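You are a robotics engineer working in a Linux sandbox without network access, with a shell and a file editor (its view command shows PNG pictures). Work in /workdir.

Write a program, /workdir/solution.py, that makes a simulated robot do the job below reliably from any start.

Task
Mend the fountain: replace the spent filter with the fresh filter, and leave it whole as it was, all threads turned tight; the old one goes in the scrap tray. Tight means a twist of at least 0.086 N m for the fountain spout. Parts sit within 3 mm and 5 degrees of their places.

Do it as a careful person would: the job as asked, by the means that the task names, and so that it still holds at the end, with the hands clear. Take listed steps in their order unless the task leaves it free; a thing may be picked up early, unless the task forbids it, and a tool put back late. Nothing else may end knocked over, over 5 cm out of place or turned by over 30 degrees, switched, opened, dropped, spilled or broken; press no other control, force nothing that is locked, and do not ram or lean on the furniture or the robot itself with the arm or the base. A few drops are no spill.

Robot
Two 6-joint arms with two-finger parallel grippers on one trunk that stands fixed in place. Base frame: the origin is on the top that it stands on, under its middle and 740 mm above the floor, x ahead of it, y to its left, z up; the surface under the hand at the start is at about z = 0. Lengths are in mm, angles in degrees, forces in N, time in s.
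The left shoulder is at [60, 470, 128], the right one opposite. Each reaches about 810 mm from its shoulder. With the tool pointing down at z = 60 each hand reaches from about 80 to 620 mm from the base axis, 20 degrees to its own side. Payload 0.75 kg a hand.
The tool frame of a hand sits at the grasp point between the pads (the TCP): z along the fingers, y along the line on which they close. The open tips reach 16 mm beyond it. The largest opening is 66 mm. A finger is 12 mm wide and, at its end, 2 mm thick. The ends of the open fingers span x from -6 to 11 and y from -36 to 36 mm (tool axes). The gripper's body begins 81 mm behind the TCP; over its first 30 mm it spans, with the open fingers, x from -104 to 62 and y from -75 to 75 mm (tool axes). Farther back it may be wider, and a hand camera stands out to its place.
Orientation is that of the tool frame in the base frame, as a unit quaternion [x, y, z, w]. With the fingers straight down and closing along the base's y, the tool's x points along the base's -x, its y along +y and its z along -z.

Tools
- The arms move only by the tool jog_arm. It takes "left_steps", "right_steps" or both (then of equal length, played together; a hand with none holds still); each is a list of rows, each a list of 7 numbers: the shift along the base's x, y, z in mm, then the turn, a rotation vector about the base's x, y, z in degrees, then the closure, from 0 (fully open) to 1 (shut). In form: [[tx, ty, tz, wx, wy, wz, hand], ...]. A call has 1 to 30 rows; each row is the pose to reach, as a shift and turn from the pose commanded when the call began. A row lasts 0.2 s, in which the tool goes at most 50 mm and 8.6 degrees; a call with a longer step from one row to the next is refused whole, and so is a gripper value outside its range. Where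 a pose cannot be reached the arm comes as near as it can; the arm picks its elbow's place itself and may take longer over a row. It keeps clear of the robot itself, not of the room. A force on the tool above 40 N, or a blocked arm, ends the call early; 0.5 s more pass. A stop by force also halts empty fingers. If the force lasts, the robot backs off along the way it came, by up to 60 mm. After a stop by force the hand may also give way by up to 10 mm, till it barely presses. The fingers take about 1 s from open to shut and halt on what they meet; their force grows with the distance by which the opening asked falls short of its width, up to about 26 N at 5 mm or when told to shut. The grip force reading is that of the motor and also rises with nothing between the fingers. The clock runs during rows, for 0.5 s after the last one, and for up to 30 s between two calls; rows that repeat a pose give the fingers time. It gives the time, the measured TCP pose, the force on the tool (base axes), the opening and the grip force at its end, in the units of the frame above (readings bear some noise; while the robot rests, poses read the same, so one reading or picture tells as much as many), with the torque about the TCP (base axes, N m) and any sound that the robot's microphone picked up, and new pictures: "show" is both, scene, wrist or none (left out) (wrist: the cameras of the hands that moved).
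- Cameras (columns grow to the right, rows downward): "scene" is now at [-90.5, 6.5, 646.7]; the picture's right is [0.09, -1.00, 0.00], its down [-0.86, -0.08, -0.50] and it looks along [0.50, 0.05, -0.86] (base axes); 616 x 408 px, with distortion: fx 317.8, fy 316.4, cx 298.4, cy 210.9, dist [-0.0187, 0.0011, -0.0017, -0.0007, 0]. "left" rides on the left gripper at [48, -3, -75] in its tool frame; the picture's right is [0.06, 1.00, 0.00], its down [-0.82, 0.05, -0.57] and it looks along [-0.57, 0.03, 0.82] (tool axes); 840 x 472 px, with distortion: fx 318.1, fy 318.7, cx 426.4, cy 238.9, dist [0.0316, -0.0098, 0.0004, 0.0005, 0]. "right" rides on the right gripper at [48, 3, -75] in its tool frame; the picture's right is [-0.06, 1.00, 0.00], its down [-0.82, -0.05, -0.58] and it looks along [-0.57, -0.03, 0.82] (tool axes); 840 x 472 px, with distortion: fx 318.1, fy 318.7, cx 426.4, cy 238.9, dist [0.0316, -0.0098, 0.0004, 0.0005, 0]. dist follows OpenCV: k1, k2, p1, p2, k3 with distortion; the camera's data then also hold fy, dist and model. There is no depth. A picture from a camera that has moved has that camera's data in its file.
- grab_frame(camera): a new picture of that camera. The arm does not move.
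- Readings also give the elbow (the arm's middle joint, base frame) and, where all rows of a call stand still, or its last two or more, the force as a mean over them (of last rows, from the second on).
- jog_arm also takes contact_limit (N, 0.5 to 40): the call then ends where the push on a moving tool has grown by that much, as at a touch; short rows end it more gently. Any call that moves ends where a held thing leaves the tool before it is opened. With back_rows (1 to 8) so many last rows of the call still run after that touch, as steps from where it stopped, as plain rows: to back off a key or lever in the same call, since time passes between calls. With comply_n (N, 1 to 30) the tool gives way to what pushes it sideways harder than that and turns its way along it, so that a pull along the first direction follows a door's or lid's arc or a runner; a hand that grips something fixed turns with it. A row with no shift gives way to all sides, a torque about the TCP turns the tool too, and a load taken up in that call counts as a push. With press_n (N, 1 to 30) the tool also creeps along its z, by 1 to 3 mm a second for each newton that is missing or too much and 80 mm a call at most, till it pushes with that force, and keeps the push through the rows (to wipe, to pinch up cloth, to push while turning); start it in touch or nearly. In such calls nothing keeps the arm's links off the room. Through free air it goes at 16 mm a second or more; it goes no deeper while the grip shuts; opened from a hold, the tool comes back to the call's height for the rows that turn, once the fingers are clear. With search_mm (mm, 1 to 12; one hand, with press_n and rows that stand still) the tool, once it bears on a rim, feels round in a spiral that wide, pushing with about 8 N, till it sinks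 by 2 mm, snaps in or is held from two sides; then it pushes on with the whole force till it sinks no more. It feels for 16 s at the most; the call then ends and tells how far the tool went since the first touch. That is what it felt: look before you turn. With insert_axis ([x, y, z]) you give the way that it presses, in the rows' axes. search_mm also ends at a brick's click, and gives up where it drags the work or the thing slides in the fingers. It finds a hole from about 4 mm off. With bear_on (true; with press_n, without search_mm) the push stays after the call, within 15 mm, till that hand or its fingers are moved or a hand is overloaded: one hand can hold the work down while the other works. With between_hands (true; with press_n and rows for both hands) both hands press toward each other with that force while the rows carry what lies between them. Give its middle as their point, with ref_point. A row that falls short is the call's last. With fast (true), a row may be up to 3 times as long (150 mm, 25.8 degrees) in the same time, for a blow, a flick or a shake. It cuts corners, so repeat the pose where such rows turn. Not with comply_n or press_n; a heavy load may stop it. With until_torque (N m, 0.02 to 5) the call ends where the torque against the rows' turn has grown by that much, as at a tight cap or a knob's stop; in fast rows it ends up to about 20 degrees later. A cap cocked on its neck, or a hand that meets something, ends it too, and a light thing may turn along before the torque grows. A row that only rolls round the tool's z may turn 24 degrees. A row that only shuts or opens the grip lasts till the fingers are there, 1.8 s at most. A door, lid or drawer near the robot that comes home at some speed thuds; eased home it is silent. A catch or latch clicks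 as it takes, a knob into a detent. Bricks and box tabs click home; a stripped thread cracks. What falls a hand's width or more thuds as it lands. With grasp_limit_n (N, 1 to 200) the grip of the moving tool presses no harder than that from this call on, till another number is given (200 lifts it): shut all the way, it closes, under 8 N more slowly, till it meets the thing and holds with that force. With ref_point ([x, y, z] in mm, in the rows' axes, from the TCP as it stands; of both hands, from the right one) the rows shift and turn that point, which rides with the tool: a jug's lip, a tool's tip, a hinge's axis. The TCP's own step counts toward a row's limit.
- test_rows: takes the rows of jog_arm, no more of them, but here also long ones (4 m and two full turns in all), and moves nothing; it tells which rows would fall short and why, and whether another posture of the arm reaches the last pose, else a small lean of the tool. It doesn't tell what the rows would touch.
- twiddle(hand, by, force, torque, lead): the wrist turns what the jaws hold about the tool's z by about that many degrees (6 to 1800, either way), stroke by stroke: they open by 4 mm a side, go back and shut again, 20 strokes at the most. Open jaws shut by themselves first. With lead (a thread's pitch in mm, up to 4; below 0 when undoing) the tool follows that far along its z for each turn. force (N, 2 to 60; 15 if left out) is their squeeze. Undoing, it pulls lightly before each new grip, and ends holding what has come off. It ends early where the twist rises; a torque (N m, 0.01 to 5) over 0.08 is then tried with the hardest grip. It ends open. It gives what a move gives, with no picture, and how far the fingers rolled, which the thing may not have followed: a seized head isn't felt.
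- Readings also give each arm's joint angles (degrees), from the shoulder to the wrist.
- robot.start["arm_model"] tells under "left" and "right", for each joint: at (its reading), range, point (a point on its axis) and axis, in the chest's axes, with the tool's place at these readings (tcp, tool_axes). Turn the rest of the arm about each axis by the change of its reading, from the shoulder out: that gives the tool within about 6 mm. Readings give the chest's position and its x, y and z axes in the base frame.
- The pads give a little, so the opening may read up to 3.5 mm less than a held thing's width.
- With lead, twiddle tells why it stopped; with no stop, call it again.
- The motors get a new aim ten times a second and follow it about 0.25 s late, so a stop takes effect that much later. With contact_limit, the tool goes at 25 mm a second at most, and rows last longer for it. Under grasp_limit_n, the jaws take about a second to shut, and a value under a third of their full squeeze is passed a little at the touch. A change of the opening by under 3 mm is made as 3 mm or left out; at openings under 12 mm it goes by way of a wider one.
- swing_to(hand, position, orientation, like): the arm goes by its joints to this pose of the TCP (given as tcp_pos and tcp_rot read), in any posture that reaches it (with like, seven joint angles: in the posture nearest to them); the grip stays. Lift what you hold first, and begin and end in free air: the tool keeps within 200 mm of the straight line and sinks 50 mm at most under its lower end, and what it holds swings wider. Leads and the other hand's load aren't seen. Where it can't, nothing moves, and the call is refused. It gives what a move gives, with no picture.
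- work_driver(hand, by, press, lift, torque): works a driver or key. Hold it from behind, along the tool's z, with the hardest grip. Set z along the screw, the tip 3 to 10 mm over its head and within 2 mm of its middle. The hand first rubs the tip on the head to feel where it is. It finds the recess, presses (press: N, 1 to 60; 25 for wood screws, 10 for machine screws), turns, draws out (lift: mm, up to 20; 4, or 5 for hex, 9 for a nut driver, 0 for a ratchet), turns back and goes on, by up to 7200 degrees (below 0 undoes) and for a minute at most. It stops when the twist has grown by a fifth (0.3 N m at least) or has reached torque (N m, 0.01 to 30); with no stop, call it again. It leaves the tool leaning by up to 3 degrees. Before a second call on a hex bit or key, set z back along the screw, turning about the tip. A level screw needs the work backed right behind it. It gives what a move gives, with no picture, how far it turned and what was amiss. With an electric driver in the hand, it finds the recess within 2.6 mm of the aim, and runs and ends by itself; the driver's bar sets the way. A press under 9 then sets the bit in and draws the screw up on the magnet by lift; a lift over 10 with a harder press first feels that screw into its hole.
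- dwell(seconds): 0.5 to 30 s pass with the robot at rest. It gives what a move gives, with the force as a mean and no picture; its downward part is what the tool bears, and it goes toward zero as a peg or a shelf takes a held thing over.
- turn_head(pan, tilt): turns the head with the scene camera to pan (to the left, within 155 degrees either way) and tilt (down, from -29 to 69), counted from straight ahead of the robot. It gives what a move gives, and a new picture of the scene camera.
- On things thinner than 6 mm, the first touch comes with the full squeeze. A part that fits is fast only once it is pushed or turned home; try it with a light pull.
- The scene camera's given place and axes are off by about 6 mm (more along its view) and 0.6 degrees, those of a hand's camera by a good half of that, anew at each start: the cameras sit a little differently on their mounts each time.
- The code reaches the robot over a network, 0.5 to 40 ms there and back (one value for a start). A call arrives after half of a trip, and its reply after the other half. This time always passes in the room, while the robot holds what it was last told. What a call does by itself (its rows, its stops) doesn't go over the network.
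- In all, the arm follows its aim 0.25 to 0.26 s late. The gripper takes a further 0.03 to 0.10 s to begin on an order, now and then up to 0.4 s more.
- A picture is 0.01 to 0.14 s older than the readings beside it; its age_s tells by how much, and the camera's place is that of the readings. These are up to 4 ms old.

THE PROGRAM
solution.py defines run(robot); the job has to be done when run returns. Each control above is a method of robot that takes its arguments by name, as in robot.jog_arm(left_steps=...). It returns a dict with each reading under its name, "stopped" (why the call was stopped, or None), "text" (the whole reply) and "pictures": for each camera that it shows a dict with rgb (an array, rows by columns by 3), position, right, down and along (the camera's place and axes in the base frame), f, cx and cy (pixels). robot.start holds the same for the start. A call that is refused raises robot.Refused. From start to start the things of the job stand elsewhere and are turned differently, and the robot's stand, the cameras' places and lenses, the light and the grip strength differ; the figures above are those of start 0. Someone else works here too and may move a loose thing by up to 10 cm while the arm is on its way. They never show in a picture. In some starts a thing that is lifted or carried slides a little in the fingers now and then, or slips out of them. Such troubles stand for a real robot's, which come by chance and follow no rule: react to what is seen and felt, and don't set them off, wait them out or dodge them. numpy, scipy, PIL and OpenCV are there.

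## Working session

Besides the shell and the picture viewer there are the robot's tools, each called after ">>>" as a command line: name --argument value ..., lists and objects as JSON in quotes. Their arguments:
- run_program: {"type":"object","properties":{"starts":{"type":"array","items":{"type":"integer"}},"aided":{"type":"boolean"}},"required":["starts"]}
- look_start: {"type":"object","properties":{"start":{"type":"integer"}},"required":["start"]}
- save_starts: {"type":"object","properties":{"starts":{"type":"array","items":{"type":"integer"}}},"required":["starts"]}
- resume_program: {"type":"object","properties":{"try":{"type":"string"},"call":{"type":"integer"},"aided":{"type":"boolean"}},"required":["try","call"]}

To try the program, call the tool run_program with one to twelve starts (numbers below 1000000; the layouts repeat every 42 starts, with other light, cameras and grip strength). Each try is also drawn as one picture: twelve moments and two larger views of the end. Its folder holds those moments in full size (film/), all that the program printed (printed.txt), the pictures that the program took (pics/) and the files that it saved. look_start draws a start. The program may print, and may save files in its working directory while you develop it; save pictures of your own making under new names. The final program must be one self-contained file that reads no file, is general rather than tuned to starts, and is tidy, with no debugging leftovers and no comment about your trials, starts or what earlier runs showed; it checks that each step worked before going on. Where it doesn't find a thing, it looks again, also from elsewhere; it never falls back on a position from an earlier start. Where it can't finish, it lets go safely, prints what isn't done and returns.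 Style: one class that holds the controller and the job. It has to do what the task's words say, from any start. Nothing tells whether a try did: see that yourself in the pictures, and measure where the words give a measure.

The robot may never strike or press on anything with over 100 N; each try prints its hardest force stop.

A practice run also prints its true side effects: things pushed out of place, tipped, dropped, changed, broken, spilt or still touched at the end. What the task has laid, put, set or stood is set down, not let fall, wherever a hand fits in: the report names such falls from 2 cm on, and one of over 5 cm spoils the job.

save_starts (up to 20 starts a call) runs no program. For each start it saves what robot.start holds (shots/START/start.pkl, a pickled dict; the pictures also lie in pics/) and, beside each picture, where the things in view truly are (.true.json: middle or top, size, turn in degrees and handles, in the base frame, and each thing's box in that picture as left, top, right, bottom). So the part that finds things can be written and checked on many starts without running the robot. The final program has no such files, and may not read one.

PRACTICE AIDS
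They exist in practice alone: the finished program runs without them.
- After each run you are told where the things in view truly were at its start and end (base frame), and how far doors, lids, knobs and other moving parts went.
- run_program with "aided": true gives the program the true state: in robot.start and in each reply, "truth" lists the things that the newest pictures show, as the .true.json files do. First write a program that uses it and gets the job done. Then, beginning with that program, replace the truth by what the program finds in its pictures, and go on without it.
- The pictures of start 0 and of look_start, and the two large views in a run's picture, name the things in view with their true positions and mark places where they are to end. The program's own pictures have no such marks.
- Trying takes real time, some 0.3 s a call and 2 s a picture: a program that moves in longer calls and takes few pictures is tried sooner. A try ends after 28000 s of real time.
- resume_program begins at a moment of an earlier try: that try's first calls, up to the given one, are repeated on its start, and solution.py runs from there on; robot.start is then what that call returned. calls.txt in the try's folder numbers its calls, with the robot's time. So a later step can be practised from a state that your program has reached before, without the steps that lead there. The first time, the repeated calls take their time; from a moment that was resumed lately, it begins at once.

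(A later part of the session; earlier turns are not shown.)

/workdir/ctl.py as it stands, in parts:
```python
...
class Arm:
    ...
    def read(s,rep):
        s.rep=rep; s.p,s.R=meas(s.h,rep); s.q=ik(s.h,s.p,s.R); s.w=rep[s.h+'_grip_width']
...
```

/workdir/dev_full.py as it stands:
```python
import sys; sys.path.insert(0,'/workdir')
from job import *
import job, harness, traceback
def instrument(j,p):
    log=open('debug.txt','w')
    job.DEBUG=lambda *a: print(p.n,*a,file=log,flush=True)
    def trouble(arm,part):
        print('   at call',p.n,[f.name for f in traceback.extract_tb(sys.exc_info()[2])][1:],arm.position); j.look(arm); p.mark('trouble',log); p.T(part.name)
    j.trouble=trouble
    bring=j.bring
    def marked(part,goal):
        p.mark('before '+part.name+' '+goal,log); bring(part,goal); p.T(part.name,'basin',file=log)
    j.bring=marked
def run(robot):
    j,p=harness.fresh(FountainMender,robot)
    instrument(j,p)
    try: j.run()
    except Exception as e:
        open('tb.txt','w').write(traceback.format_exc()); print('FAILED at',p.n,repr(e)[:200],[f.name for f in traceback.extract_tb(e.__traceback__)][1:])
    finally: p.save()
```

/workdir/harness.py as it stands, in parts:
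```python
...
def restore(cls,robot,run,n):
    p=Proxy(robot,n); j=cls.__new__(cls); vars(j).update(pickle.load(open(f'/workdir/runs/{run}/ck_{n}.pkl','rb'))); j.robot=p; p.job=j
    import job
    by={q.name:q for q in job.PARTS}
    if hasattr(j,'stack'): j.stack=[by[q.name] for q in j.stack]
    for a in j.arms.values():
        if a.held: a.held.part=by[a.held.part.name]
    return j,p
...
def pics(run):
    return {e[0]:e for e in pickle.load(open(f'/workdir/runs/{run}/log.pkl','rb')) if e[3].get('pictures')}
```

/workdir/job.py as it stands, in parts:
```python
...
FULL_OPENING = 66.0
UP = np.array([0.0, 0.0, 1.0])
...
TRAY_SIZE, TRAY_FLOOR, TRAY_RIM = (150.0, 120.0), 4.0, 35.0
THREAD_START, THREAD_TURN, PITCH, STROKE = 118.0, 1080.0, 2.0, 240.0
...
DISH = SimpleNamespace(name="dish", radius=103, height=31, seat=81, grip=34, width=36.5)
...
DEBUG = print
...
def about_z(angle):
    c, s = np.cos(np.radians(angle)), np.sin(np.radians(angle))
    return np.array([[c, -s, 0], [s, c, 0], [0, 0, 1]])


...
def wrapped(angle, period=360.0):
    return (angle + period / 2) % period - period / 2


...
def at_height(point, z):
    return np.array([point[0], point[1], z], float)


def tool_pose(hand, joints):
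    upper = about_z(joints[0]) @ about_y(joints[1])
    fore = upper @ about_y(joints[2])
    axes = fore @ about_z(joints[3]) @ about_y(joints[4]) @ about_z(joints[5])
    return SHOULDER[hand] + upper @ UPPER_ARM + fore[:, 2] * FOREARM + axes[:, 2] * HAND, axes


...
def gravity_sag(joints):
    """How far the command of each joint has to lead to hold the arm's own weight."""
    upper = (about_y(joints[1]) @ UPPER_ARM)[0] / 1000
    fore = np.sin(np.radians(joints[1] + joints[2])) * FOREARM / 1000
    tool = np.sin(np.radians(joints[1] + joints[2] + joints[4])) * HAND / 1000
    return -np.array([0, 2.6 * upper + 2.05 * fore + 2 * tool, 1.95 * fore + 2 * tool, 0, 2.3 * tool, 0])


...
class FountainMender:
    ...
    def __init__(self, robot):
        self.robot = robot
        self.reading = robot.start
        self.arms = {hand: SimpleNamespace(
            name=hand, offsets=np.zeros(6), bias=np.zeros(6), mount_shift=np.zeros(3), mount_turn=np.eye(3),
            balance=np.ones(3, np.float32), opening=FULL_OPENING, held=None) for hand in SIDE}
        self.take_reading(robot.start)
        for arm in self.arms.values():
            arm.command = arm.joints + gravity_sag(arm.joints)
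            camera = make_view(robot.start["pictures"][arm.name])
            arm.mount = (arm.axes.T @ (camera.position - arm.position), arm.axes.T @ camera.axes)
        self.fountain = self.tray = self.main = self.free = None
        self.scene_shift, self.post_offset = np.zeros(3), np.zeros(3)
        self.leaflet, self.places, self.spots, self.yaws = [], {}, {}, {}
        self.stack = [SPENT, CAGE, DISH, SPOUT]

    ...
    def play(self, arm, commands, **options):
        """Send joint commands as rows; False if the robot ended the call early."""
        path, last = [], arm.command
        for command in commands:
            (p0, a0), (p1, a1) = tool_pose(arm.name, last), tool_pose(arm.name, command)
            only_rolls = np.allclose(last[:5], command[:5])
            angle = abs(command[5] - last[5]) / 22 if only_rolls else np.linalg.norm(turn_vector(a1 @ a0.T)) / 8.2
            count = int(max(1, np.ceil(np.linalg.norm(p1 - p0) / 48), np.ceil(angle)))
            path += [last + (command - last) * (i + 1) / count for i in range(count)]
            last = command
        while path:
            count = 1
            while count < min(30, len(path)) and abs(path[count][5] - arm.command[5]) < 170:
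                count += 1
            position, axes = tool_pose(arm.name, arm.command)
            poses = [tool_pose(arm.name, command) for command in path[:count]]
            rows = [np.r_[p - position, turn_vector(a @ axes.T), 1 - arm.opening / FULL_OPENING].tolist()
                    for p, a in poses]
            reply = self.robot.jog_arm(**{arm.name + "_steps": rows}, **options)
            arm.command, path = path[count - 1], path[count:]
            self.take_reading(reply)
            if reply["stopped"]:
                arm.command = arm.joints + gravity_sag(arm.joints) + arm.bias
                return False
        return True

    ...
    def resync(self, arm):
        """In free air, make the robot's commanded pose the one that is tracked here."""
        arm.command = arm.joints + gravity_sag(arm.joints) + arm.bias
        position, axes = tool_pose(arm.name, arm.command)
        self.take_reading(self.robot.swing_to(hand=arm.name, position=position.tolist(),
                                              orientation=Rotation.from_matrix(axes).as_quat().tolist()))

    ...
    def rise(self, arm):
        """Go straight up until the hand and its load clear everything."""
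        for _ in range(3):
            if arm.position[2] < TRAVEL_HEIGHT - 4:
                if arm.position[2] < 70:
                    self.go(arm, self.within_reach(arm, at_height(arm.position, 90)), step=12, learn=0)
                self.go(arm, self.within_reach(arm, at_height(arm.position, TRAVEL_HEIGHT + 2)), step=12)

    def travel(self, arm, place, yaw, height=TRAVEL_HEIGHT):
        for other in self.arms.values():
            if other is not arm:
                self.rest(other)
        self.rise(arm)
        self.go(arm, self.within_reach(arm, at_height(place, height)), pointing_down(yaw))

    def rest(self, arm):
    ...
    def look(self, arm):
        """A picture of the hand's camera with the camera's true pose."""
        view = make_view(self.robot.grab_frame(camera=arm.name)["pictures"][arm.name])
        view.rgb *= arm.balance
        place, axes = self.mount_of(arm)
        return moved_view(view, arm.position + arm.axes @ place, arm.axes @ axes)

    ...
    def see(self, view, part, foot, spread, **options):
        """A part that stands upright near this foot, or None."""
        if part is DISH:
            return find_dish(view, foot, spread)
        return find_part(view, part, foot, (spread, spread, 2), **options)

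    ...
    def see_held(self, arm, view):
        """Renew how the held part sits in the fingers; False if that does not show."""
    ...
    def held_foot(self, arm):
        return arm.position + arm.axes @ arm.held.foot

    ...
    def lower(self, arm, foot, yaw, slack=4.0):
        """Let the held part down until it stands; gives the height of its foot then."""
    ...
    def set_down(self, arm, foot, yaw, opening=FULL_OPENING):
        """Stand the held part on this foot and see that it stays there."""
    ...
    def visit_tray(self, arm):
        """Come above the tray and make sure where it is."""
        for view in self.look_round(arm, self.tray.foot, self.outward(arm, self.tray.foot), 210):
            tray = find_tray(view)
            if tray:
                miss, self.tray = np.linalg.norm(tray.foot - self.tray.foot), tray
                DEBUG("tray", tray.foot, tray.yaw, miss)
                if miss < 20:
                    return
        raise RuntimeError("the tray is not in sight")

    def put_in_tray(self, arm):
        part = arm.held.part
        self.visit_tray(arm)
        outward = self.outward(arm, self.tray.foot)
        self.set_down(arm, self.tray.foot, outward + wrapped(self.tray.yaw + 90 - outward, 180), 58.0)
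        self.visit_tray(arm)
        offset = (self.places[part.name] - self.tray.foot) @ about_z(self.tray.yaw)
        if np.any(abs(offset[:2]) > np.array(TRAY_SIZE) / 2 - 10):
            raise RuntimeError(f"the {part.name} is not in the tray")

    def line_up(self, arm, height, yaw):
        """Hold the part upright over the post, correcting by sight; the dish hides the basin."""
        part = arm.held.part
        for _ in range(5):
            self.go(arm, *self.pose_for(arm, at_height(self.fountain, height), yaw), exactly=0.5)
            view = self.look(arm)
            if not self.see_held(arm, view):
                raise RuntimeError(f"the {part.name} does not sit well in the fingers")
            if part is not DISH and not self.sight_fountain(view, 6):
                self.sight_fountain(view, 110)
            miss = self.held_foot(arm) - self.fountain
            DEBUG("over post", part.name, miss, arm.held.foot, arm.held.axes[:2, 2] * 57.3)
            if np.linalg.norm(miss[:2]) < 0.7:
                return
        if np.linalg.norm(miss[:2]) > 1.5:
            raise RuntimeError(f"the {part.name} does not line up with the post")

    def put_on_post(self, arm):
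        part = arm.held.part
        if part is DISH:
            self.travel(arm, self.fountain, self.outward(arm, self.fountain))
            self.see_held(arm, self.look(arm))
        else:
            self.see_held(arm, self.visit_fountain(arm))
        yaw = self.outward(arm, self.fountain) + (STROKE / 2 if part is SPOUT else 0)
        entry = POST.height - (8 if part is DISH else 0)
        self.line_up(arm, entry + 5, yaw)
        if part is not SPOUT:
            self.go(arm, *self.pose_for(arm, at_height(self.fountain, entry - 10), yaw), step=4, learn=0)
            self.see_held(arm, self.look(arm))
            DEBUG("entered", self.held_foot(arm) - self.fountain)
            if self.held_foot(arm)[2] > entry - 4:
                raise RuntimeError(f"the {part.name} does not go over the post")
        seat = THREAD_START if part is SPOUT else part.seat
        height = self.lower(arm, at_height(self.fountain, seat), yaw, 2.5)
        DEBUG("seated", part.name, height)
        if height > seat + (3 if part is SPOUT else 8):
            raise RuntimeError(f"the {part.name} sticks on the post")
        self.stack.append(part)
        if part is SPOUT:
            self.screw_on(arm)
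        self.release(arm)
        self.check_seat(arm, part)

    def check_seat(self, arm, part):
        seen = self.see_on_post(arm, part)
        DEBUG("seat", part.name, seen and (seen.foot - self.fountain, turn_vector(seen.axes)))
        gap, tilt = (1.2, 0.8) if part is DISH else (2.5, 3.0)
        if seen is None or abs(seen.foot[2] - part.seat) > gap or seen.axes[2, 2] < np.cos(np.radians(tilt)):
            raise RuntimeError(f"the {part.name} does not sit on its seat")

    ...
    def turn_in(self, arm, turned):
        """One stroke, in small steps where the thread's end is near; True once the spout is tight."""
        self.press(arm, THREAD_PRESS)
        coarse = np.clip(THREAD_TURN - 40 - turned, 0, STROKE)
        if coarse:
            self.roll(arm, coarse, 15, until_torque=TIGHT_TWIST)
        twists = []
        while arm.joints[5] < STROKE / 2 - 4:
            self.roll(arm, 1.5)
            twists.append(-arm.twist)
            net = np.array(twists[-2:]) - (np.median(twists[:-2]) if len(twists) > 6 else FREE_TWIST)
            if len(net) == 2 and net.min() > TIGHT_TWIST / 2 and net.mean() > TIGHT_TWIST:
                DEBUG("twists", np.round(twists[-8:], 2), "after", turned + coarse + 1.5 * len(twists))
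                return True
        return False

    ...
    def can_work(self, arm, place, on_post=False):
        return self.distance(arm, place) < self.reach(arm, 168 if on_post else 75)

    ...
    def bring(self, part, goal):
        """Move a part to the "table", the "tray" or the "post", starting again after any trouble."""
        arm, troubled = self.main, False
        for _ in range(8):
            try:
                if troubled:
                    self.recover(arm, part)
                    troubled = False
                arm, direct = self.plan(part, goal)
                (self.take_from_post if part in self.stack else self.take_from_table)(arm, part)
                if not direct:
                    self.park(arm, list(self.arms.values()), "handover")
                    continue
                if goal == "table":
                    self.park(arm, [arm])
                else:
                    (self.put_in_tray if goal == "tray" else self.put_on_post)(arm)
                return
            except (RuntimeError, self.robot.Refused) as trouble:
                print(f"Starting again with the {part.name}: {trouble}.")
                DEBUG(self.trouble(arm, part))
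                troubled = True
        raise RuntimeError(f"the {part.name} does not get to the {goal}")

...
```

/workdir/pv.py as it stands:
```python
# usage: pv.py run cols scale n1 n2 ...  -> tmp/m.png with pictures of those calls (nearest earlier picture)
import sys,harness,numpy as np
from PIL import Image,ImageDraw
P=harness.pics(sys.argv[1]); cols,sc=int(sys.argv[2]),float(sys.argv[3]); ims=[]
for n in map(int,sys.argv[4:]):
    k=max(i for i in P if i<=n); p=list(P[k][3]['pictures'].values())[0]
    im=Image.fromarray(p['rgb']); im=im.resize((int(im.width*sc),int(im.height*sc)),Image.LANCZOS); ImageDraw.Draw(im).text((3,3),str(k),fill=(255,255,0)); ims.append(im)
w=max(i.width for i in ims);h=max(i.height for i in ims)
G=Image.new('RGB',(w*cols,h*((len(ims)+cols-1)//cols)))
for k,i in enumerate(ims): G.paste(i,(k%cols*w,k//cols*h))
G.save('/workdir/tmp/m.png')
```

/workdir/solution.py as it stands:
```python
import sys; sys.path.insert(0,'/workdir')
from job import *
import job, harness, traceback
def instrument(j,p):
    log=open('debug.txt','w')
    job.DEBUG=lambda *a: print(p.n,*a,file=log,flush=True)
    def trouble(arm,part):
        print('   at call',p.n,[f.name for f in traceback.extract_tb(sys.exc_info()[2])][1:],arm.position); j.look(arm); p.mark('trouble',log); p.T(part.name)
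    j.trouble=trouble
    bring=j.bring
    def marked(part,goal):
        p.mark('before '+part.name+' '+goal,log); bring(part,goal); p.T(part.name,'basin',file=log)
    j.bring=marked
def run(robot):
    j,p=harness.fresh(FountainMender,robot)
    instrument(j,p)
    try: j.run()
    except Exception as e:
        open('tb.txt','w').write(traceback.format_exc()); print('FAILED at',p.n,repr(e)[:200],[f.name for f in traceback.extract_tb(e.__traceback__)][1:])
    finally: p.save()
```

```bash
cd /workdir && python - <<'EOF'
s=open('job.py').read()
def rep(a,b,n=1):
    global s
    assert s.count(a)==n,(a,s.count(a))
    s=s.replace(a,b)
def between(a,b,new):
    global s
    i=s.index(a); k=s.index(b,i); s=s[:i]+new+s[k:]
rep('''        coarse = np.clip(THREAD_TURN - 40 - turned, 0, STROKE)
''','''        end, coarse = arm.joints[5] + STROKE - 2, np.clip(THREAD_TURN - 40 - turned, 0, STROKE)
''')
rep('''        while arm.joints[5] < STROKE / 2 - 4:
''','''        for _ in np.arange(arm.joints[5], end, 1.5):
''')
rep('''opening=FULL_OPENING, held=None) for''','''opening=FULL_OPENING, held=None, in_step=False) for''')
rep('''                arm.command = arm.joints + gravity_sag(arm.joints) + arm.bias
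                return False
''','''                arm.command, arm.in_step = arm.joints + gravity_sag(arm.joints) + arm.bias, False
                return False
''')
rep('''        arm.command = arm.joints + gravity_sag(arm.joints) + arm.bias
        position, axes = tool_pose(arm.name, arm.command)
''','''        arm.command, arm.in_step = arm.joints + gravity_sag(arm.joints) + arm.bias, True
        position, axes = tool_pose(arm.name, arm.command)
''')
rep('''TRAVEL_HEIGHT + 2)), step=12)
''','''TRAVEL_HEIGHT + 2)), step=12)
        if not arm.in_step:
            self.resync(arm)
''')
rep('''        for arm in self.arms.values():
            self.resync(arm)
        for pan''','''        for pan''')
rep('''        self.rise(arm)
        self.resync(arm)
        if arm.held:''','''        self.rise(arm)
        if arm.held:''')
rep('''                if miss < 20:
                    return
''','''                if miss < 20:
                    return view
''')
between('    def put_in_tray(self, arm):','    def line_up(','''    def see_in_tray(self, arm, part):
        seen = self.see(self.visit_tray(arm), part, self.tray.foot, 70)
        return seen and np.all(abs((seen.foot - self.tray.foot) @ about_z(self.tray.yaw))[:2] < np.array(TRAY_SIZE) / 2)

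    def put_in_tray(self, arm):
        part = arm.held.part
        self.visit_tray(arm)
        outward = self.outward(arm, self.tray.foot)
        self.set_down(arm, self.tray.foot, outward + wrapped(self.tray.yaw + 90 - outward, 180), 58.0)
        if not self.see_in_tray(arm, part):
            raise RuntimeError(f"the {part.name} is not in the tray")

''')
rep('''                    troubled = False
''','''                    troubled = False
                    if goal == "tray" and self.can_work(arm, self.tray.foot) and self.see_in_tray(arm, part):
                        return
''')
open('job.py','w').write(s)
EOF
cat > make_final.py <<'EOF'
import re,sys
s=open('/workdir/job.py').read()
s=''.join(l for l in s.splitlines(True) if not l.strip().startswith('DEBUG'))
assert 'DEBUG' not in s
open('/workdir/solution.py','w').write(s); compile(s,'solution.py','exec'); print(len(s.splitlines()),'lines')
EOF
python make_final.py
```

```text
1171 lines
```

>>> run_program --starts '[21,26,27,28,29,30,31,32,33,34,35,36]'

```text
start 21: the program ran to its end; ended at 780 s after 577 calls; force stops 0; side effects: none; picture: runs/026_start21/film.png
truly, at the start (base frame, mm): fountain basin middle [214.0, -150.0, 61.0], turned -95.0 degrees; fresh filter middle [184.0, -350.0, 15.0], turned -86.0 degrees; drinking dish middle [214.0, -150.0, 97.0], turned -95.0 degrees; fountain spout middle [214.0, -150.0, 128.0], turned -95.0 degrees; scrap top [259.0, 253.0, 4.0], turned -105.0 degrees; leaflet middle [465.0, -184.0, 133.0], turned -96.0 degrees; scrap tray middle [259.0, 253.0, 18.0], turned -105.0 degrees
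truly, at the end (base frame, mm): fountain basin middle [212.0, -152.0, 61.0], turned -96.0 degrees; drinking dish middle [212.0, -152.0, 98.0], turned -102.0 degrees; fountain spout middle [56.0, -250.0, 16.0], turned -71.0 degrees; spent filter middle [260.0, 254.0, 19.0], turned -179.0 degrees; scrap top [259.0, 253.0, 4.0], turned -105.0 degrees; scrap tray middle [259.0, 253.0, 18.0], turned -105.0 degrees; leaflet middle [465.0, -184.0, 133.0], turned -96.0 degrees
Starting again with the spent filter: the spent filter is no longer where it was.
Starting again with the dish: the dish does not sit on its seat.
Starting again with the dish: the dish does not sit on its seat.
Starting again with the dish: the dish does not sit on its seat.
Starting again with the dish: the dish does not sit on its seat.
Starting again with the dish: the dish does not sit on its seat.
Starting again with the dish: the dish does not sit on its seat.
Starting again with the dish: the dish does not sit on its seat.
Starting again with the dish: the dish does not sit on its seat.
Stopped: the dish does not get to the post. Not done: dish to the post, spout to the post

start 26: the program ran to its end; ended at 681 s after 474 calls; force stops 0; side effects: none; picture: runs/026_start26/film.png
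truly, at the start (base frame, mm): fountain basin middle [334.0, -31.0, 61.0], turned -99.0 degrees; fresh filter middle [347.0, -269.0, 15.0], turned -110.0 degrees; drinking dish middle [334.0, -31.0, 97.0], turned -99.0 degrees; fountain spout middle [334.0, -31.0, 128.0], turned -99.0 degrees; scrap top [393.0, 261.0, 4.0], turned -89.0 degrees; leaflet middle [583.0, 106.0, 133.0], turned -86.0 degrees; scrap tray middle [393.0, 261.0, 18.0], turned -89.0 degrees
truly, at the end (base frame, mm): fountain basin middle [335.0, -33.0, 61.0], turned -100.0 degrees; filter cage middle [335.0, -33.0, 58.0], turned -104.0 degrees; drinking dish middle [335.0, -33.0, 97.0], turned -100.0 degrees; fountain spout middle [335.0, -33.0, 128.0], turned 12.0 degrees; spent filter middle [392.0, 258.0, 19.0], turned -166.0 degrees; scrap top [393.0, 261.0, 4.0], turned -89.0 degrees; scrap tray middle [393.0, 261.0, 18.0], turned -89.0 degrees
Starting again with the cage: the cage is no longer where it was.
The fountain is whole again with the fresh filter; the spent one is in the tray.

start 27: the program ran to its end; ended at 632 s after 438 calls; force stops 0; side effects: none; picture: runs/026_start27/film.png
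truly, at the start (base frame, mm): fountain basin middle [284.0, 25.0, 61.0], turned -155.0 degrees; fresh filter middle [385.0, -313.0, 15.0], turned -155.0 degrees; drinking dish middle [284.0, 25.0, 97.0], turned -155.0 degrees; fountain spout middle [284.0, 25.0, 128.0], turned -155.0 degrees; scrap top [419.0, 362.0, 4.0], turned -76.0 degrees; scrap tray middle [419.0, 362.0, 18.0], turned -76.0 degrees; leaflet middle [561.0, -101.0, 133.0], turned -90.0 degrees
truly, at the end (base frame, mm): fountain basin middle [284.0, 26.0, 61.0], turned -155.0 degrees; drinking dish middle [284.0, 26.0, 97.0], turned -156.0 degrees; fountain spout middle [284.0, 26.0, 128.0], turned -46.0 degrees; spent filter middle [420.0, 362.0, 19.0], turned -77.0 degrees; scrap top [419.0, 362.0, 4.0], turned -76.0 degrees; scrap tray middle [419.0, 362.0, 18.0], turned -76.0 degrees
The fountain is whole again with the fresh filter; the spent one is in the tray.

start 28: the program ran to its end; ended at 635 s after 442 calls; force stops 0; side effects: none; picture: runs/026_start28/film.png
truly, at the start (base frame, mm): fountain basin middle [318.0, -35.0, 61.0], turned -126.0 degrees; fresh filter middle [308.0, -242.0, 15.0], turned 137.0 degrees; drinking dish middle [318.0, -35.0, 97.0], turned -126.0 degrees; fountain spout middle [318.0, -35.0, 128.0], turned -126.0 degrees; scrap top [263.0, 226.0, 4.0], turned -63.0 degrees; scrap tray middle [263.0, 226.0, 18.0], turned -63.0 degrees; leaflet middle [584.0, 103.0, 133.0], turned -88.0 degrees
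truly, at the end (base frame, mm): fountain basin middle [318.0, -38.0, 61.0], turned -127.0 degrees; filter cage middle [318.0, -39.0, 58.0], turned -134.0 degrees; drinking dish middle [318.0, -38.0, 97.0], turned -128.0 degrees; fountain spout middle [318.0, -38.0, 128.0], turned -18.0 degrees; spent filter middle [265.0, 223.0, 19.0], turned -80.0 degrees; scrap top [263.0, 226.0, 4.0], turned -63.0 degrees; scrap tray middle [263.0, 226.0, 18.0], turned -63.0 degrees
The fountain is whole again with the fresh filter; the spent one is in the tray.

start 29: the program ran to its end; ended at 697 s after 490 calls; force stops 0; side effects: none; picture: runs/026_start29/film.png
truly, at the start (base frame, mm): fountain basin middle [325.0, -56.0, 61.0], turned -58.0 degrees; fresh filter middle [411.0, -287.0, 15.0], turned 34.0 degrees; drinking dish middle [325.0, -56.0, 97.0], turned -58.0 degrees; fountain spout middle [325.0, -56.0, 128.0], turned -58.0 degrees; scrap top [251.0, 383.0, 4.0], turned -98.0 degrees; leaflet middle [584.0, -8.0, 133.0], turned -88.0 degrees; scrap tray middle [251.0, 383.0, 18.0], turned -98.0 degrees
truly, at the end (base frame, mm): fountain basin middle [321.0, -61.0, 61.0], turned -53.0 degrees; drinking dish middle [321.0, -61.0, 97.0], turned -54.0 degrees; fountain spout middle [321.0, -61.0, 128.0], turned 59.0 degrees; spent filter middle [254.0, 383.0, 19.0], turned -13.0 degrees; scrap top [252.0, 383.0, 4.0], turned -98.0 degrees; scrap tray middle [252.0, 383.0, 18.0], turned -98.0 degrees
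The fountain is whole again with the fresh filter; the spent one is in the tray.

start 30: the program ran to its end; ended at 872 s after 643 calls; force stops 0; side effects: none; picture: runs/026_start30/film.png
truly, at the start (base frame, mm): fountain basin middle [335.0, 32.0, 61.0], turned -54.0 degrees; fresh filter middle [415.0, -229.0, 15.0], turned 59.0 degrees; drinking dish middle [335.0, 32.0, 97.0], turned -54.0 degrees; fountain spout middle [335.0, 32.0, 128.0], turned -54.0 degrees; scrap top [428.0, 272.0, 4.0], turned -83.0 degrees; scrap tray middle [428.0, 272.0, 18.0], turned -83.0 degrees; leaflet middle [602.0, -45.0, 133.0], turned -91.0 degrees
truly, at the end (base frame, mm): fountain basin middle [334.0, 35.0, 61.0], turned -53.0 degrees; drinking dish middle [334.0, 35.0, 100.0], turned -44.0 degrees; fountain spout middle [303.0, 387.0, 16.0], turned -21.0 degrees; spent filter middle [428.0, 273.0, 19.0], turned 11.0 degrees; scrap top [428.0, 272.0, 4.0], turned -83.0 degrees; scrap tray middle [428.0, 272.0, 18.0], turned -83.0 degrees
Starting again with the dish: the dish does not sit on its seat.
Starting again with the dish: the dish does not sit on its seat.
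Starting again with the dish: the dish does not sit on its seat.
Starting again with the dish: the dish does not sit on its seat.
Starting again with the dish: the dish does not sit on its seat.
Starting again with the dish: the dish does not sit on its seat.
Starting again with the dish: the dish does not sit on its seat.
Starting again with the dish: the dish does not sit on its seat.
Stopped: the dish does not get to the post. Not done: dish to the post, spout to the post

start 31: the program ran to its end; ended at 648 s after 453 calls; force stops 0; side effects: none; picture: runs/026_start31/film.png
truly, at the start (base frame, mm): fountain basin middle [333.0, 71.0, 61.0], turned -83.0 degrees; fresh filter middle [327.0, -205.0, 15.0], turned -84.0 degrees; drinking dish middle [333.0, 71.0, 97.0], turned -83.0 degrees; fountain spout middle [333.0, 71.0, 128.0], turned -83.0 degrees; scrap top [254.0, 379.0, 4.0], turned -103.0 degrees; scrap tray middle [254.0, 379.0, 18.0], turned -103.0 degrees; leaflet middle [580.0, 70.0, 133.0], turned -88.0 degrees
truly, at the end (base frame, mm): fountain basin middle [335.0, 75.0, 61.0], turned -80.0 degrees; drinking dish middle [336.0, 75.0, 97.0], turned -80.0 degrees; fountain spout middle [335.0, 75.0, 128.0], turned 32.0 degrees; spent filter middle [257.0, 375.0, 19.0], turned -40.0 degrees; scrap top [254.0, 379.0, 4.0], turned -103.0 degrees; scrap tray middle [254.0, 379.0, 18.0], turned -103.0 degrees
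The fountain is whole again with the fresh filter; the spent one is in the tray.

start 32: the program ran to its end; ended at 638 s after 439 calls; force stops 0; side effects: none; picture: runs/026_start32/film.png
truly, at the start (base frame, mm): fountain basin middle [243.0, 27.0, 61.0], turned -91.0 degrees; fresh filter middle [224.0, -245.0, 15.0], turned -7.0 degrees; drinking dish middle [243.0, 27.0, 97.0], turned -91.0 degrees; fountain spout middle [243.0, 27.0, 128.0], turned -91.0 degrees; scrap top [252.0, 286.0, 4.0], turned -123.0 degrees; leaflet middle [596.0, -50.0, 133.0], turned -85.0 degrees; scrap tray middle [252.0, 286.0, 18.0], turned -123.0 degrees
truly, at the end (base frame, mm): fountain basin middle [245.0, 32.0, 61.0], turned -87.0 degrees; drinking dish middle [246.0, 32.0, 97.0], turned -87.0 degrees; fountain spout middle [245.0, 32.0, 128.0], turned 24.0 degrees; spent filter middle [252.0, 287.0, 19.0], turned -57.0 degrees; scrap top [252.0, 286.0, 4.0], turned -123.0 degrees; scrap tray middle [252.0, 286.0, 18.0], turned -123.0 degrees
The fountain is whole again with the fresh filter; the spent one is in the tray.

start 33: the program ran to its end; ended at 669 s after 465 calls; force stops 0; side effects: none; picture: runs/026_start33/film.png
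truly, at the start (base frame, mm): fountain basin middle [283.0, 32.0, 61.0], turned -137.0 degrees; fresh filter middle [258.0, -176.0, 15.0], turned 5.0 degrees; drinking dish middle [283.0, 32.0, 97.0], turned -137.0 degrees; fountain spout middle [283.0, 32.0, 128.0], turned -137.0 degrees; scrap top [379.0, 352.0, 4.0], turned -86.0 degrees; leaflet middle [548.0, -28.0, 133.0], turned -92.0 degrees; scrap tray middle [379.0, 352.0, 18.0], turned -86.0 degrees
truly, at the end (base frame, mm): fountain basin middle [279.0, 32.0, 61.0], turned -139.0 degrees; drinking dish middle [279.0, 33.0, 97.0], turned -140.0 degrees; fountain spout middle [279.0, 32.0, 128.0], turned -29.0 degrees; spent filter middle [381.0, 351.0, 19.0], turned -70.0 degrees; scrap top [379.0, 352.0, 4.0], turned -86.0 degrees; scrap tray middle [379.0, 352.0, 18.0], turned -86.0 degrees
The fountain is whole again with the fresh filter; the spent one is in the tray.

start 34: the program ran to its end; ended at 616 s after 428 calls; force stops 0; side effects: none; picture: runs/026_start34/film.png
truly, at the start (base frame, mm): fountain basin middle [260.0, 98.0, 61.0], turned -106.0 degrees; fresh filter middle [336.0, -324.0, 15.0], turned -35.0 degrees; drinking dish middle [260.0, 98.0, 97.0], turned -106.0 degrees; fountain spout middle [260.0, 98.0, 128.0], turned -106.0 degrees; scrap top [317.0, 367.0, 4.0], turned -75.0 degrees; scrap tray middle [317.0, 367.0, 18.0], turned -75.0 degrees; leaflet middle [554.0, 54.0, 133.0], turned -78.0 degrees
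truly, at the end (base frame, mm): fountain basin middle [261.0, 99.0, 61.0], turned -105.0 degrees; drinking dish middle [261.0, 99.0, 97.0], turned -105.0 degrees; fountain spout middle [261.0, 99.0, 128.0], turned 8.0 degrees; spent filter middle [320.0, 368.0, 19.0], turned -30.0 degrees; scrap top [317.0, 367.0, 4.0], turned -75.0 degrees; scrap tray middle [317.0, 367.0, 18.0], turned -75.0 degrees
The fountain is whole again with the fresh filter; the spent one is in the tray.

start 35: the program ran to its end; ended at 655 s after 439 calls; force stops 0; side effects: none; picture: runs/026_start35/film.png
truly, at the start (base frame, mm): fountain basin middle [260.0, -47.0, 61.0], turned -147.0 degrees; fresh filter middle [287.0, -280.0, 15.0], turned -140.0 degrees; drinking dish middle [260.0, -47.0, 97.0], turned -147.0 degrees; fountain spout middle [260.0, -47.0, 128.0], turned -147.0 degrees; scrap top [207.0, 232.0, 4.0], turned -115.0 degrees; leaflet middle [535.0, -84.0, 133.0], turned -92.0 degrees; scrap tray middle [207.0, 232.0, 18.0], turned -115.0 degrees
truly, at the end (base frame, mm): fountain basin middle [257.0, -48.0, 61.0], turned -145.0 degrees; fresh filter middle [257.0, -47.0, 55.0], turned -133.0 degrees; filter cage middle [257.0, -47.0, 58.0], turned -145.0 degrees; drinking dish middle [257.0, -47.0, 97.0], turned -145.0 degrees; fountain spout middle [257.0, -48.0, 128.0], turned -35.0 degrees; spent filter middle [210.0, 232.0, 19.0], turned 124.0 degrees; scrap top [207.0, 232.0, 4.0], turned -115.0 degrees; scrap tray middle [207.0, 232.0, 18.0], turned -115.0 degrees
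Starting again with the fresh filter: the fresh filter is no longer where it was.
The fountain is whole again with the fresh filter; the spent one is in the tray.

start 36: the program ran to its end; ended at 645 s after 435 calls; force stops 0; side effects: none; picture: runs/026_start36/film.png
truly, at the start (base frame, mm): fountain basin middle [253.0, 52.0, 61.0], turned -148.0 degrees; fresh filter middle [282.0, -256.0, 15.0], turned 99.0 degrees; drinking dish middle [253.0, 52.0, 97.0], turned -148.0 degrees; fountain spout middle [253.0, 52.0, 128.0], turned -148.0 degrees; scrap top [306.0, 289.0, 4.0], turned -81.0 degrees; scrap tray middle [306.0, 289.0, 18.0], turned -81.0 degrees; leaflet middle [566.0, 100.0, 133.0], turned -101.0 degrees
truly, at the end (base frame, mm): fountain basin middle [253.0, 55.0, 61.0], turned -146.0 degrees; drinking dish middle [253.0, 55.0, 97.0], turned -146.0 degrees; fountain spout middle [253.0, 55.0, 128.0], turned -32.0 degrees; spent filter middle [307.0, 289.0, 19.0], turned -66.0 degrees; scrap top [306.0, 289.0, 4.0], turned -81.0 degrees; scrap tray middle [306.0, 289.0, 18.0], turned -81.0 degrees
The fountain is whole again with the fresh filter; the spent one is in the tray.
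```

```bash
cd /workdir
cp solution.py tmp/solution_026.py
python - <<'EOF'
s=open('job.py').read()
def rep(a,b,n=1):
    global s
    assert s.count(a)==n,(a,s.count(a))
    s=s.replace(a,b)
rep('''        height = self.lower(arm, at_height(self.fountain, seat), yaw, 2.5)
''','''        height = self.bed_dish(arm, yaw) if part is DISH else self.lower(arm, at_height(self.fountain, seat), yaw, 2.5)
''')
rep('''    def check_seat(self, arm, part):''','''    def bed_dish(self, arm, yaw):
        """Let the dish's skirt into the basin. Where it rides on the rim it leans, and is tried again downhill."""
        for _ in range(5):
            self.line_up(arm, DISH.seat + 11, yaw)
            self.lower(arm, self.fountain + UP * DISH.seat, yaw, 2.5)
            self.see_held(arm, self.look(arm))
            height, lean = self.held_foot(arm)[2], at_height((arm.axes @ arm.held.axes)[:, 2], 0)
            DEBUG("bed", self.held_foot(arm) - self.fountain, lean * 57.3)
            if height < DISH.seat + 1.2:
                break
            self.fountain = self.fountain + lean / max(np.linalg.norm(lean), 0.01)
        return height

    def check_seat(self, arm, part):''')
open('job.py','w').write(s)
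s=open('harness.py').read()
s=s.replace("        if a.held: a.held","        a.in_step=getattr(a,'in_step',True)\n        if a.held: a.held")
open('harness.py','w').write(s)
EOF
cp dev_full.py solution.py
```

```text
(no output)
```

>>> run_program --starts '[21,30,37,38,39,41]' --aided true

```text
start 21: the program ran to its end; ended at 608 s after 422 calls; force stops 0; side effects: none; picture: runs/027_start21/film.png
truly, at the start (base frame, mm): fountain basin middle [214.0, -150.0, 61.0], turned -95.0 degrees; fresh filter middle [184.0, -350.0, 15.0], turned -86.0 degrees; drinking dish middle [214.0, -150.0, 97.0], turned -95.0 degrees; fountain spout middle [214.0, -150.0, 128.0], turned -95.0 degrees; scrap top [259.0, 253.0, 4.0], turned -105.0 degrees; leaflet middle [465.0, -184.0, 133.0], turned -96.0 degrees; scrap tray middle [259.0, 253.0, 18.0], turned -105.0 degrees
truly, at the end (base frame, mm): fountain basin middle [213.0, -150.0, 61.0], turned -95.0 degrees; drinking dish middle [213.0, -150.0, 97.0], turned -97.0 degrees; fountain spout middle [213.0, -150.0, 128.0], turned 18.0 degrees; spent filter middle [261.0, 254.0, 19.0], turned -167.0 degrees; scrap top [259.0, 253.0, 4.0], turned -105.0 degrees; scrap tray middle [259.0, 253.0, 18.0], turned -105.0 degrees; leaflet middle [465.0, -184.0, 133.0], turned -96.0 degrees
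The fountain is whole again with the fresh filter; the spent one is in the tray.

start 30: the program ran to its end; ended at 1279 s after 1015 calls; force stops 0; side effects: none; picture: runs/027_start30/film.png
truly, at the start (base frame, mm): fountain basin middle [335.0, 32.0, 61.0], turned -54.0 degrees; fresh filter middle [415.0, -229.0, 15.0], turned 59.0 degrees; drinking dish middle [335.0, 32.0, 97.0], turned -54.0 degrees; fountain spout middle [335.0, 32.0, 128.0], turned -54.0 degrees; scrap top [428.0, 272.0, 4.0], turned -83.0 degrees; scrap tray middle [428.0, 272.0, 18.0], turned -83.0 degrees; leaflet middle [602.0, -45.0, 133.0], turned -91.0 degrees
truly, at the end (base frame, mm): fountain basin middle [330.0, 38.0, 61.0], turned -54.0 degrees; drinking dish middle [330.0, 38.0, 99.0], turned -43.0 degrees; fountain spout middle [335.0, 420.0, 16.0], turned -10.0 degrees; spent filter middle [429.0, 272.0, 19.0], turned 16.0 degrees; scrap top [428.0, 272.0, 4.0], turned -83.0 degrees; scrap tray middle [428.0, 272.0, 18.0], turned -83.0 degrees
   !! 191 jog_arm ['stopped in row 5 (left hand): the held thing left the tool; the commanded pose is now the measured one']
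Starting again with the spent filter: the spent filter is not in the fingers.
   at call 191 ['take_from_post', 'go', 'check_grip'] [330.72  26.47 105.42]
     T spent filter [334.0, 33.0, 55.0] yaw -52.0 tilt 0 [40.0, 70.0]
Starting again with the dish: the dish is no longer where it was.
   at call 351 ['take_from_table', 'close_in'] [141.34 164.45  60.25]
     T drinking dish [112.0, 210.0, 16.0] yaw -71.0 tilt 0 [0.0, 31.0]
Starting again with the dish: the dish does not sit on its seat.
   at call 448 ['put_on_post', 'check_seat'] [329.71  28.69 176.08]
     T drinking dish [335.0, 32.0, 100.0] yaw -44.0 tilt 2 [80.0, 120.0]
Starting again with the dish: the dish does not sit on its seat.
   at call 532 ['put_on_post', 'check_seat'] [330.82  29.87 171.98]
     T drinking dish [335.0, 32.0, 100.0] yaw -43.0 tilt 0 [83.0, 116.0]
Starting again with the dish: the dish does not sit on its seat.
   at call 637 ['put_on_post', 'check_seat'] [329.81  29.18 173.55]
     T drinking dish [334.0, 33.0, 100.0] yaw -43.0 tilt 2 [80.0, 120.0]
Starting again with the dish: the dish does not sit on its seat.
   at call 719 ['put_on_post', 'check_seat'] [328.29  30.28 176.05]
     T drinking dish [333.0, 34.0, 99.0] yaw -43.0 tilt 1 [80.0, 118.0]
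Starting again with the dish: the dish does not sit on its seat.
   at call 809 ['put_on_post', 'check_seat'] [327.79  28.09 178.77]
     T drinking dish [330.0, 38.0, 99.0] yaw -43.0 tilt 2 [81.0, 118.0]
Starting again with the dish: the dish does not sit on its seat.
   at call 906 ['put_on_post', 'check_seat'] [325.75  32.47 179.24]
     T drinking dish [330.0, 38.0, 100.0] yaw -44.0 tilt 2 [81.0, 119.0]
Starting again with the dish: the dish does not sit on its seat.
   at call 1013 ['put_on_post', 'check_seat'] [325.04  34.57 182.43]
     T drinking dish [330.0, 38.0, 99.0] yaw -43.0 tilt 2 [81.0, 118.0]
Stopped: the dish does not get to the post. Not done: dish to the post, spout to the post

start 37: the program ran to its end; ended at 660 s after 451 calls; force stops 0; side effects: none; picture: runs/027_start37/film.png
truly, at the start (base frame, mm): fountain basin middle [273.0, 59.0, 61.0], turned -98.0 degrees; fresh filter middle [97.0, -206.0, 15.0], turned -99.0 degrees; drinking dish middle [273.0, 59.0, 97.0], turned -98.0 degrees; fountain spout middle [273.0, 59.0, 128.0], turned -98.0 degrees; scrap top [267.0, 382.0, 4.0], turned -64.0 degrees; scrap tray middle [267.0, 382.0, 18.0], turned -64.0 degrees; leaflet middle [574.0, -66.0, 133.0], turned -81.0 degrees
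truly, at the end (base frame, mm): fountain basin middle [275.0, 61.0, 61.0], turned -95.0 degrees; drinking dish middle [275.0, 62.0, 97.0], turned -96.0 degrees; fountain spout middle [275.0, 61.0, 128.0], turned 14.0 degrees; spent filter middle [271.0, 382.0, 19.0], turned -11.0 degrees; scrap top [267.0, 382.0, 4.0], turned -64.0 degrees; scrap tray middle [267.0, 382.0, 18.0], turned -64.0 degrees
The fountain is whole again with the fresh filter; the spent one is in the tray.

start 38: the program ran to its end; ended at 669 s after 457 calls; force stops 0; side effects: none; picture: runs/027_start38/film.png
truly, at the start (base frame, mm): fountain basin middle [207.0, 74.0, 61.0], turned -107.0 degrees; fresh filter middle [225.0, -337.0, 15.0], turned -60.0 degrees; drinking dish middle [207.0, 74.0, 97.0], turned -107.0 degrees; fountain spout middle [207.0, 74.0, 128.0], turned -107.0 degrees; scrap top [246.0, 315.0, 4.0], turned -75.0 degrees; scrap tray middle [246.0, 315.0, 18.0], turned -75.0 degrees; leaflet middle [501.0, 23.0, 133.0], turned -82.0 degrees
truly, at the end (base frame, mm): fountain basin middle [207.0, 74.0, 61.0], turned -106.0 degrees; drinking dish middle [207.0, 74.0, 97.0], turned -107.0 degrees; fountain spout middle [207.0, 74.0, 128.0], turned 3.0 degrees; spent filter middle [248.0, 313.0, 19.0], turned -22.0 degrees; scrap top [246.0, 315.0, 4.0], turned -75.0 degrees; scrap tray middle [246.0, 315.0, 18.0], turned -75.0 degrees
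The fountain is whole again with the fresh filter; the spent one is in the tray.

start 39: the program ran to its end; ended at 611 s after 432 calls; force stops 0; side effects: none; picture: runs/027_start39/film.png
truly, at the start (base frame, mm): fountain basin middle [324.0, 50.0, 61.0], turned -93.0 degrees; fresh filter middle [167.0, -84.0, 15.0], turned 142.0 degrees; drinking dish middle [324.0, 50.0, 97.0], turned -93.0 degrees; fountain spout middle [324.0, 50.0, 128.0], turned -93.0 degrees; scrap top [218.0, 272.0, 4.0], turned -106.0 degrees; leaflet middle [555.0, -80.0, 133.0], turned -87.0 degrees; scrap tray middle [218.0, 272.0, 18.0], turned -106.0 degrees
truly, at the end (base frame, mm): fountain basin middle [325.0, 50.0, 61.0], turned -92.0 degrees; drinking dish middle [325.0, 51.0, 97.0], turned -93.0 degrees; fountain spout middle [325.0, 50.0, 128.0], turned 17.0 degrees; spent filter middle [218.0, 269.0, 19.0], turned -57.0 degrees; scrap top [218.0, 272.0, 4.0], turned -106.0 degrees; scrap tray middle [218.0, 272.0, 18.0], turned -106.0 degrees
The fountain is whole again with the fresh filter; the spent one is in the tray.

start 41: the program ran to its end; ended at 788 s after 401 calls; force stops 0; side effects: fn spent was dropped, not set down; picture: runs/027_start41/film.png
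truly, at the start (base frame, mm): fountain basin middle [193.0, -68.0, 61.0], turned -71.0 degrees; fresh filter middle [304.0, -286.0, 15.0], turned 132.0 degrees; drinking dish middle [193.0, -68.0, 97.0], turned -71.0 degrees; fountain spout middle [193.0, -68.0, 128.0], turned -71.0 degrees; scrap top [141.0, 283.0, 4.0], turned -73.0 degrees; leaflet middle [527.0, -112.0, 133.0], turned -89.0 degrees; scrap tray middle [141.0, 283.0, 18.0], turned -73.0 degrees
truly, at the end (base frame, mm): fountain basin middle [193.0, -68.0, 61.0], turned -71.0 degrees; fresh filter middle [304.0, -286.0, 15.0], turned 132.0 degrees; filter cage middle [252.0, -380.0, 18.0], turned -120.0 degrees; drinking dish middle [30.0, -230.0, 16.0], turned -46.0 degrees; fountain spout middle [210.0, -262.0, 16.0], turned -91.0 degrees; spent filter middle [400.0, 46.0, 23.0], turned -172.0 degrees; scrap top [140.0, 284.0, 4.0], turned -73.0 degrees; scrap tray middle [140.0, 284.0, 18.0], turned -73.0 degrees; leaflet middle [527.0, -112.0, 133.0], turned -89.0 degrees
   !! 212 jog_arm ['stopped in row 11 (left hand): the held thing left the tool; the commanded pose is now the measured one']
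Starting again with the spent filter: the spent filter is not in the fingers.
   at call 212 ['put_in_tray', 'visit_tray', 'look_round', 'travel', 'go', 'check_grip'] [129.1  199.12 195.25]
     T spent filter [400.0, 46.0, 23.0] yaw -172.0 tilt 90 [-9.0, 56.0]
Starting again with the spent filter: the spent filter is not in sight.
   at call 244 ['take_from_table', 'find_on_table'] [201.78 239.92 175.61]
     T spent filter [400.0, 46.0, 23.0] yaw -172.0 tilt 90 [-9.0, 56.0]
Starting again with the spent filter: the spent filter is not in sight.
   at call 275 ['take_from_table', 'find_on_table'] [201.38 240.41 175.12]
     T spent filter [400.0, 46.0, 23.0] yaw -172.0 tilt 90 [-9.0, 56.0]
Starting again with the spent filter: the spent filter is not in sight.
   at call 306 ['take_from_table', 'find_on_table'] [203.17 240.11 175.3 ]
     T spent filter [400.0, 46.0, 23.0] yaw -172.0 tilt 90 [-9.0, 56.0]
Starting again with the spent filter: the spent filter is not in sight.
   at call 337 ['take_from_table', 'find_on_table'] [204.52 241.67 174.13]
     T spent filter [400.0, 46.0, 23.0] yaw -172.0 tilt 90 [-9.0, 56.0]
Starting again with the spent filter: the spent filter is not in sight.
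   at call 368 ['take_from_table', 'find_on_table'] [202.93 242.18 174.7 ]
     T spent filter [400.0, 46.0, 23.0] yaw -172.0 tilt 90 [-9.0, 56.0]
Starting again with the spent filter: the spent filter is not in sight.
   at call 399 ['take_from_table', 'find_on_table'] [204.94 239.48 175.32]
     T spent filter [400.0, 46.0, 23.0] yaw -172.0 tilt 90 [-9.0, 56.0]
Stopped: the spent filter does not get to the tray. Not done: spent filter to the tray, fresh filter to the post, cage to the post, dish to the post, spout to the post
```

```bash
cd /workdir
grep -h " bed " runs/027_start{21,37,38,39}/debug.txt | cut -c1-90;  grep -h " bed " runs/027_start30/debug.txt | head -12 | cut -c1-90; grep -E "take dish|set down dish" runs/027_start30/debug.txt; ls runs/027_start41/ck*; python - <<'EOF'
import harness
P=harness.pics('027_start41'); print([(k,list(P[k][3]['pictures'])[0]) for k in P if 205<k<246])
EOF
python pv.py 027_start41 2 1 219 221 224 228
```

```text
312 bed [ 0.97  0.43 81.58] [-0.13  0.13  0.  ]
325 bed [ 0.59 -2.05 83.19] [-0.78  0.91  0.  ]
332 bed [ 0.07 -1.51 81.  ] [ 0.05 -0.1   0.  ]
333 bed [-0.22 -0.35 81.04] [-0.11  0.24  0.  ]
314 bed [-0.3  -0.12 80.87] [-0.02  0.05  0.  ]
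393 bed [ 0.89 -1.31 84.03] [-0.86  1.59  0.  ]
405 bed [ 0.51 -0.7  84.49] [ 1.3  -1.52  0.  ]
422 bed [ 0.04 -0.03 84.78] [ 1.19 -1.68  0.  ]
436 bed [ 0.39 -0.3  84.5 ] [-1.19  1.58  0.  ]
443 bed [ 0.87 -1.55 84.57] [-0.96  1.7   0.  ]
489 bed [-0.11 -0.59 84.58] [-1.    1.72  0.  ]
497 bed [ 0.06 -0.67 84.62] [-0.27  1.1   0.  ]
506 bed [-0.17 -1.02 84.17] [ 0.86 -1.57  0.  ]
519 bed [-0.18 -0.87 84.38] [-0.71  1.44  0.  ]
527 bed [ 0.18 -1.51 84.18] [-0.26  0.43  0.  ]
593 bed [-0.12 -1.18 84.63] [-1.    1.77  0.  ]
600 bed [-0.12 -1.11 84.56] [-1.18  1.57  0.  ]
147 set down dish -1.5036072684194437
347 take dish [139.71 167.71   0.  ] -75.22760236653909 54.0
360 take dish [108.26 207.09   0.  ] -79.59918530928151 90.8536581874836
runs/027_start41/ck_118.pkl
runs/027_start41/ck_145.pkl
runs/027_start41/ck_173.pkl
runs/027_start41/ck_213.pkl
runs/027_start41/ck_245.pkl
runs/027_start41/ck_276.pkl
runs/027_start41/ck_307.pkl
runs/027_start41/ck_338.pkl
runs/027_start41/ck_369.pkl
runs/027_start41/ck_400.pkl
runs/027_start41/ck_45.pkl
[(208, 'left'), (213, 'left'), (219, 'right'), (222, 'left'), (224, 'left'), (226, 'scene'), (228, 'left'), (230, 'scene'), (232, 'left'), (234, 'scene'), (236, 'left'), (238, 'scene'), (240, 'left'), (242, 'scene'), (244, 'left'), (245, 'left')]
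```

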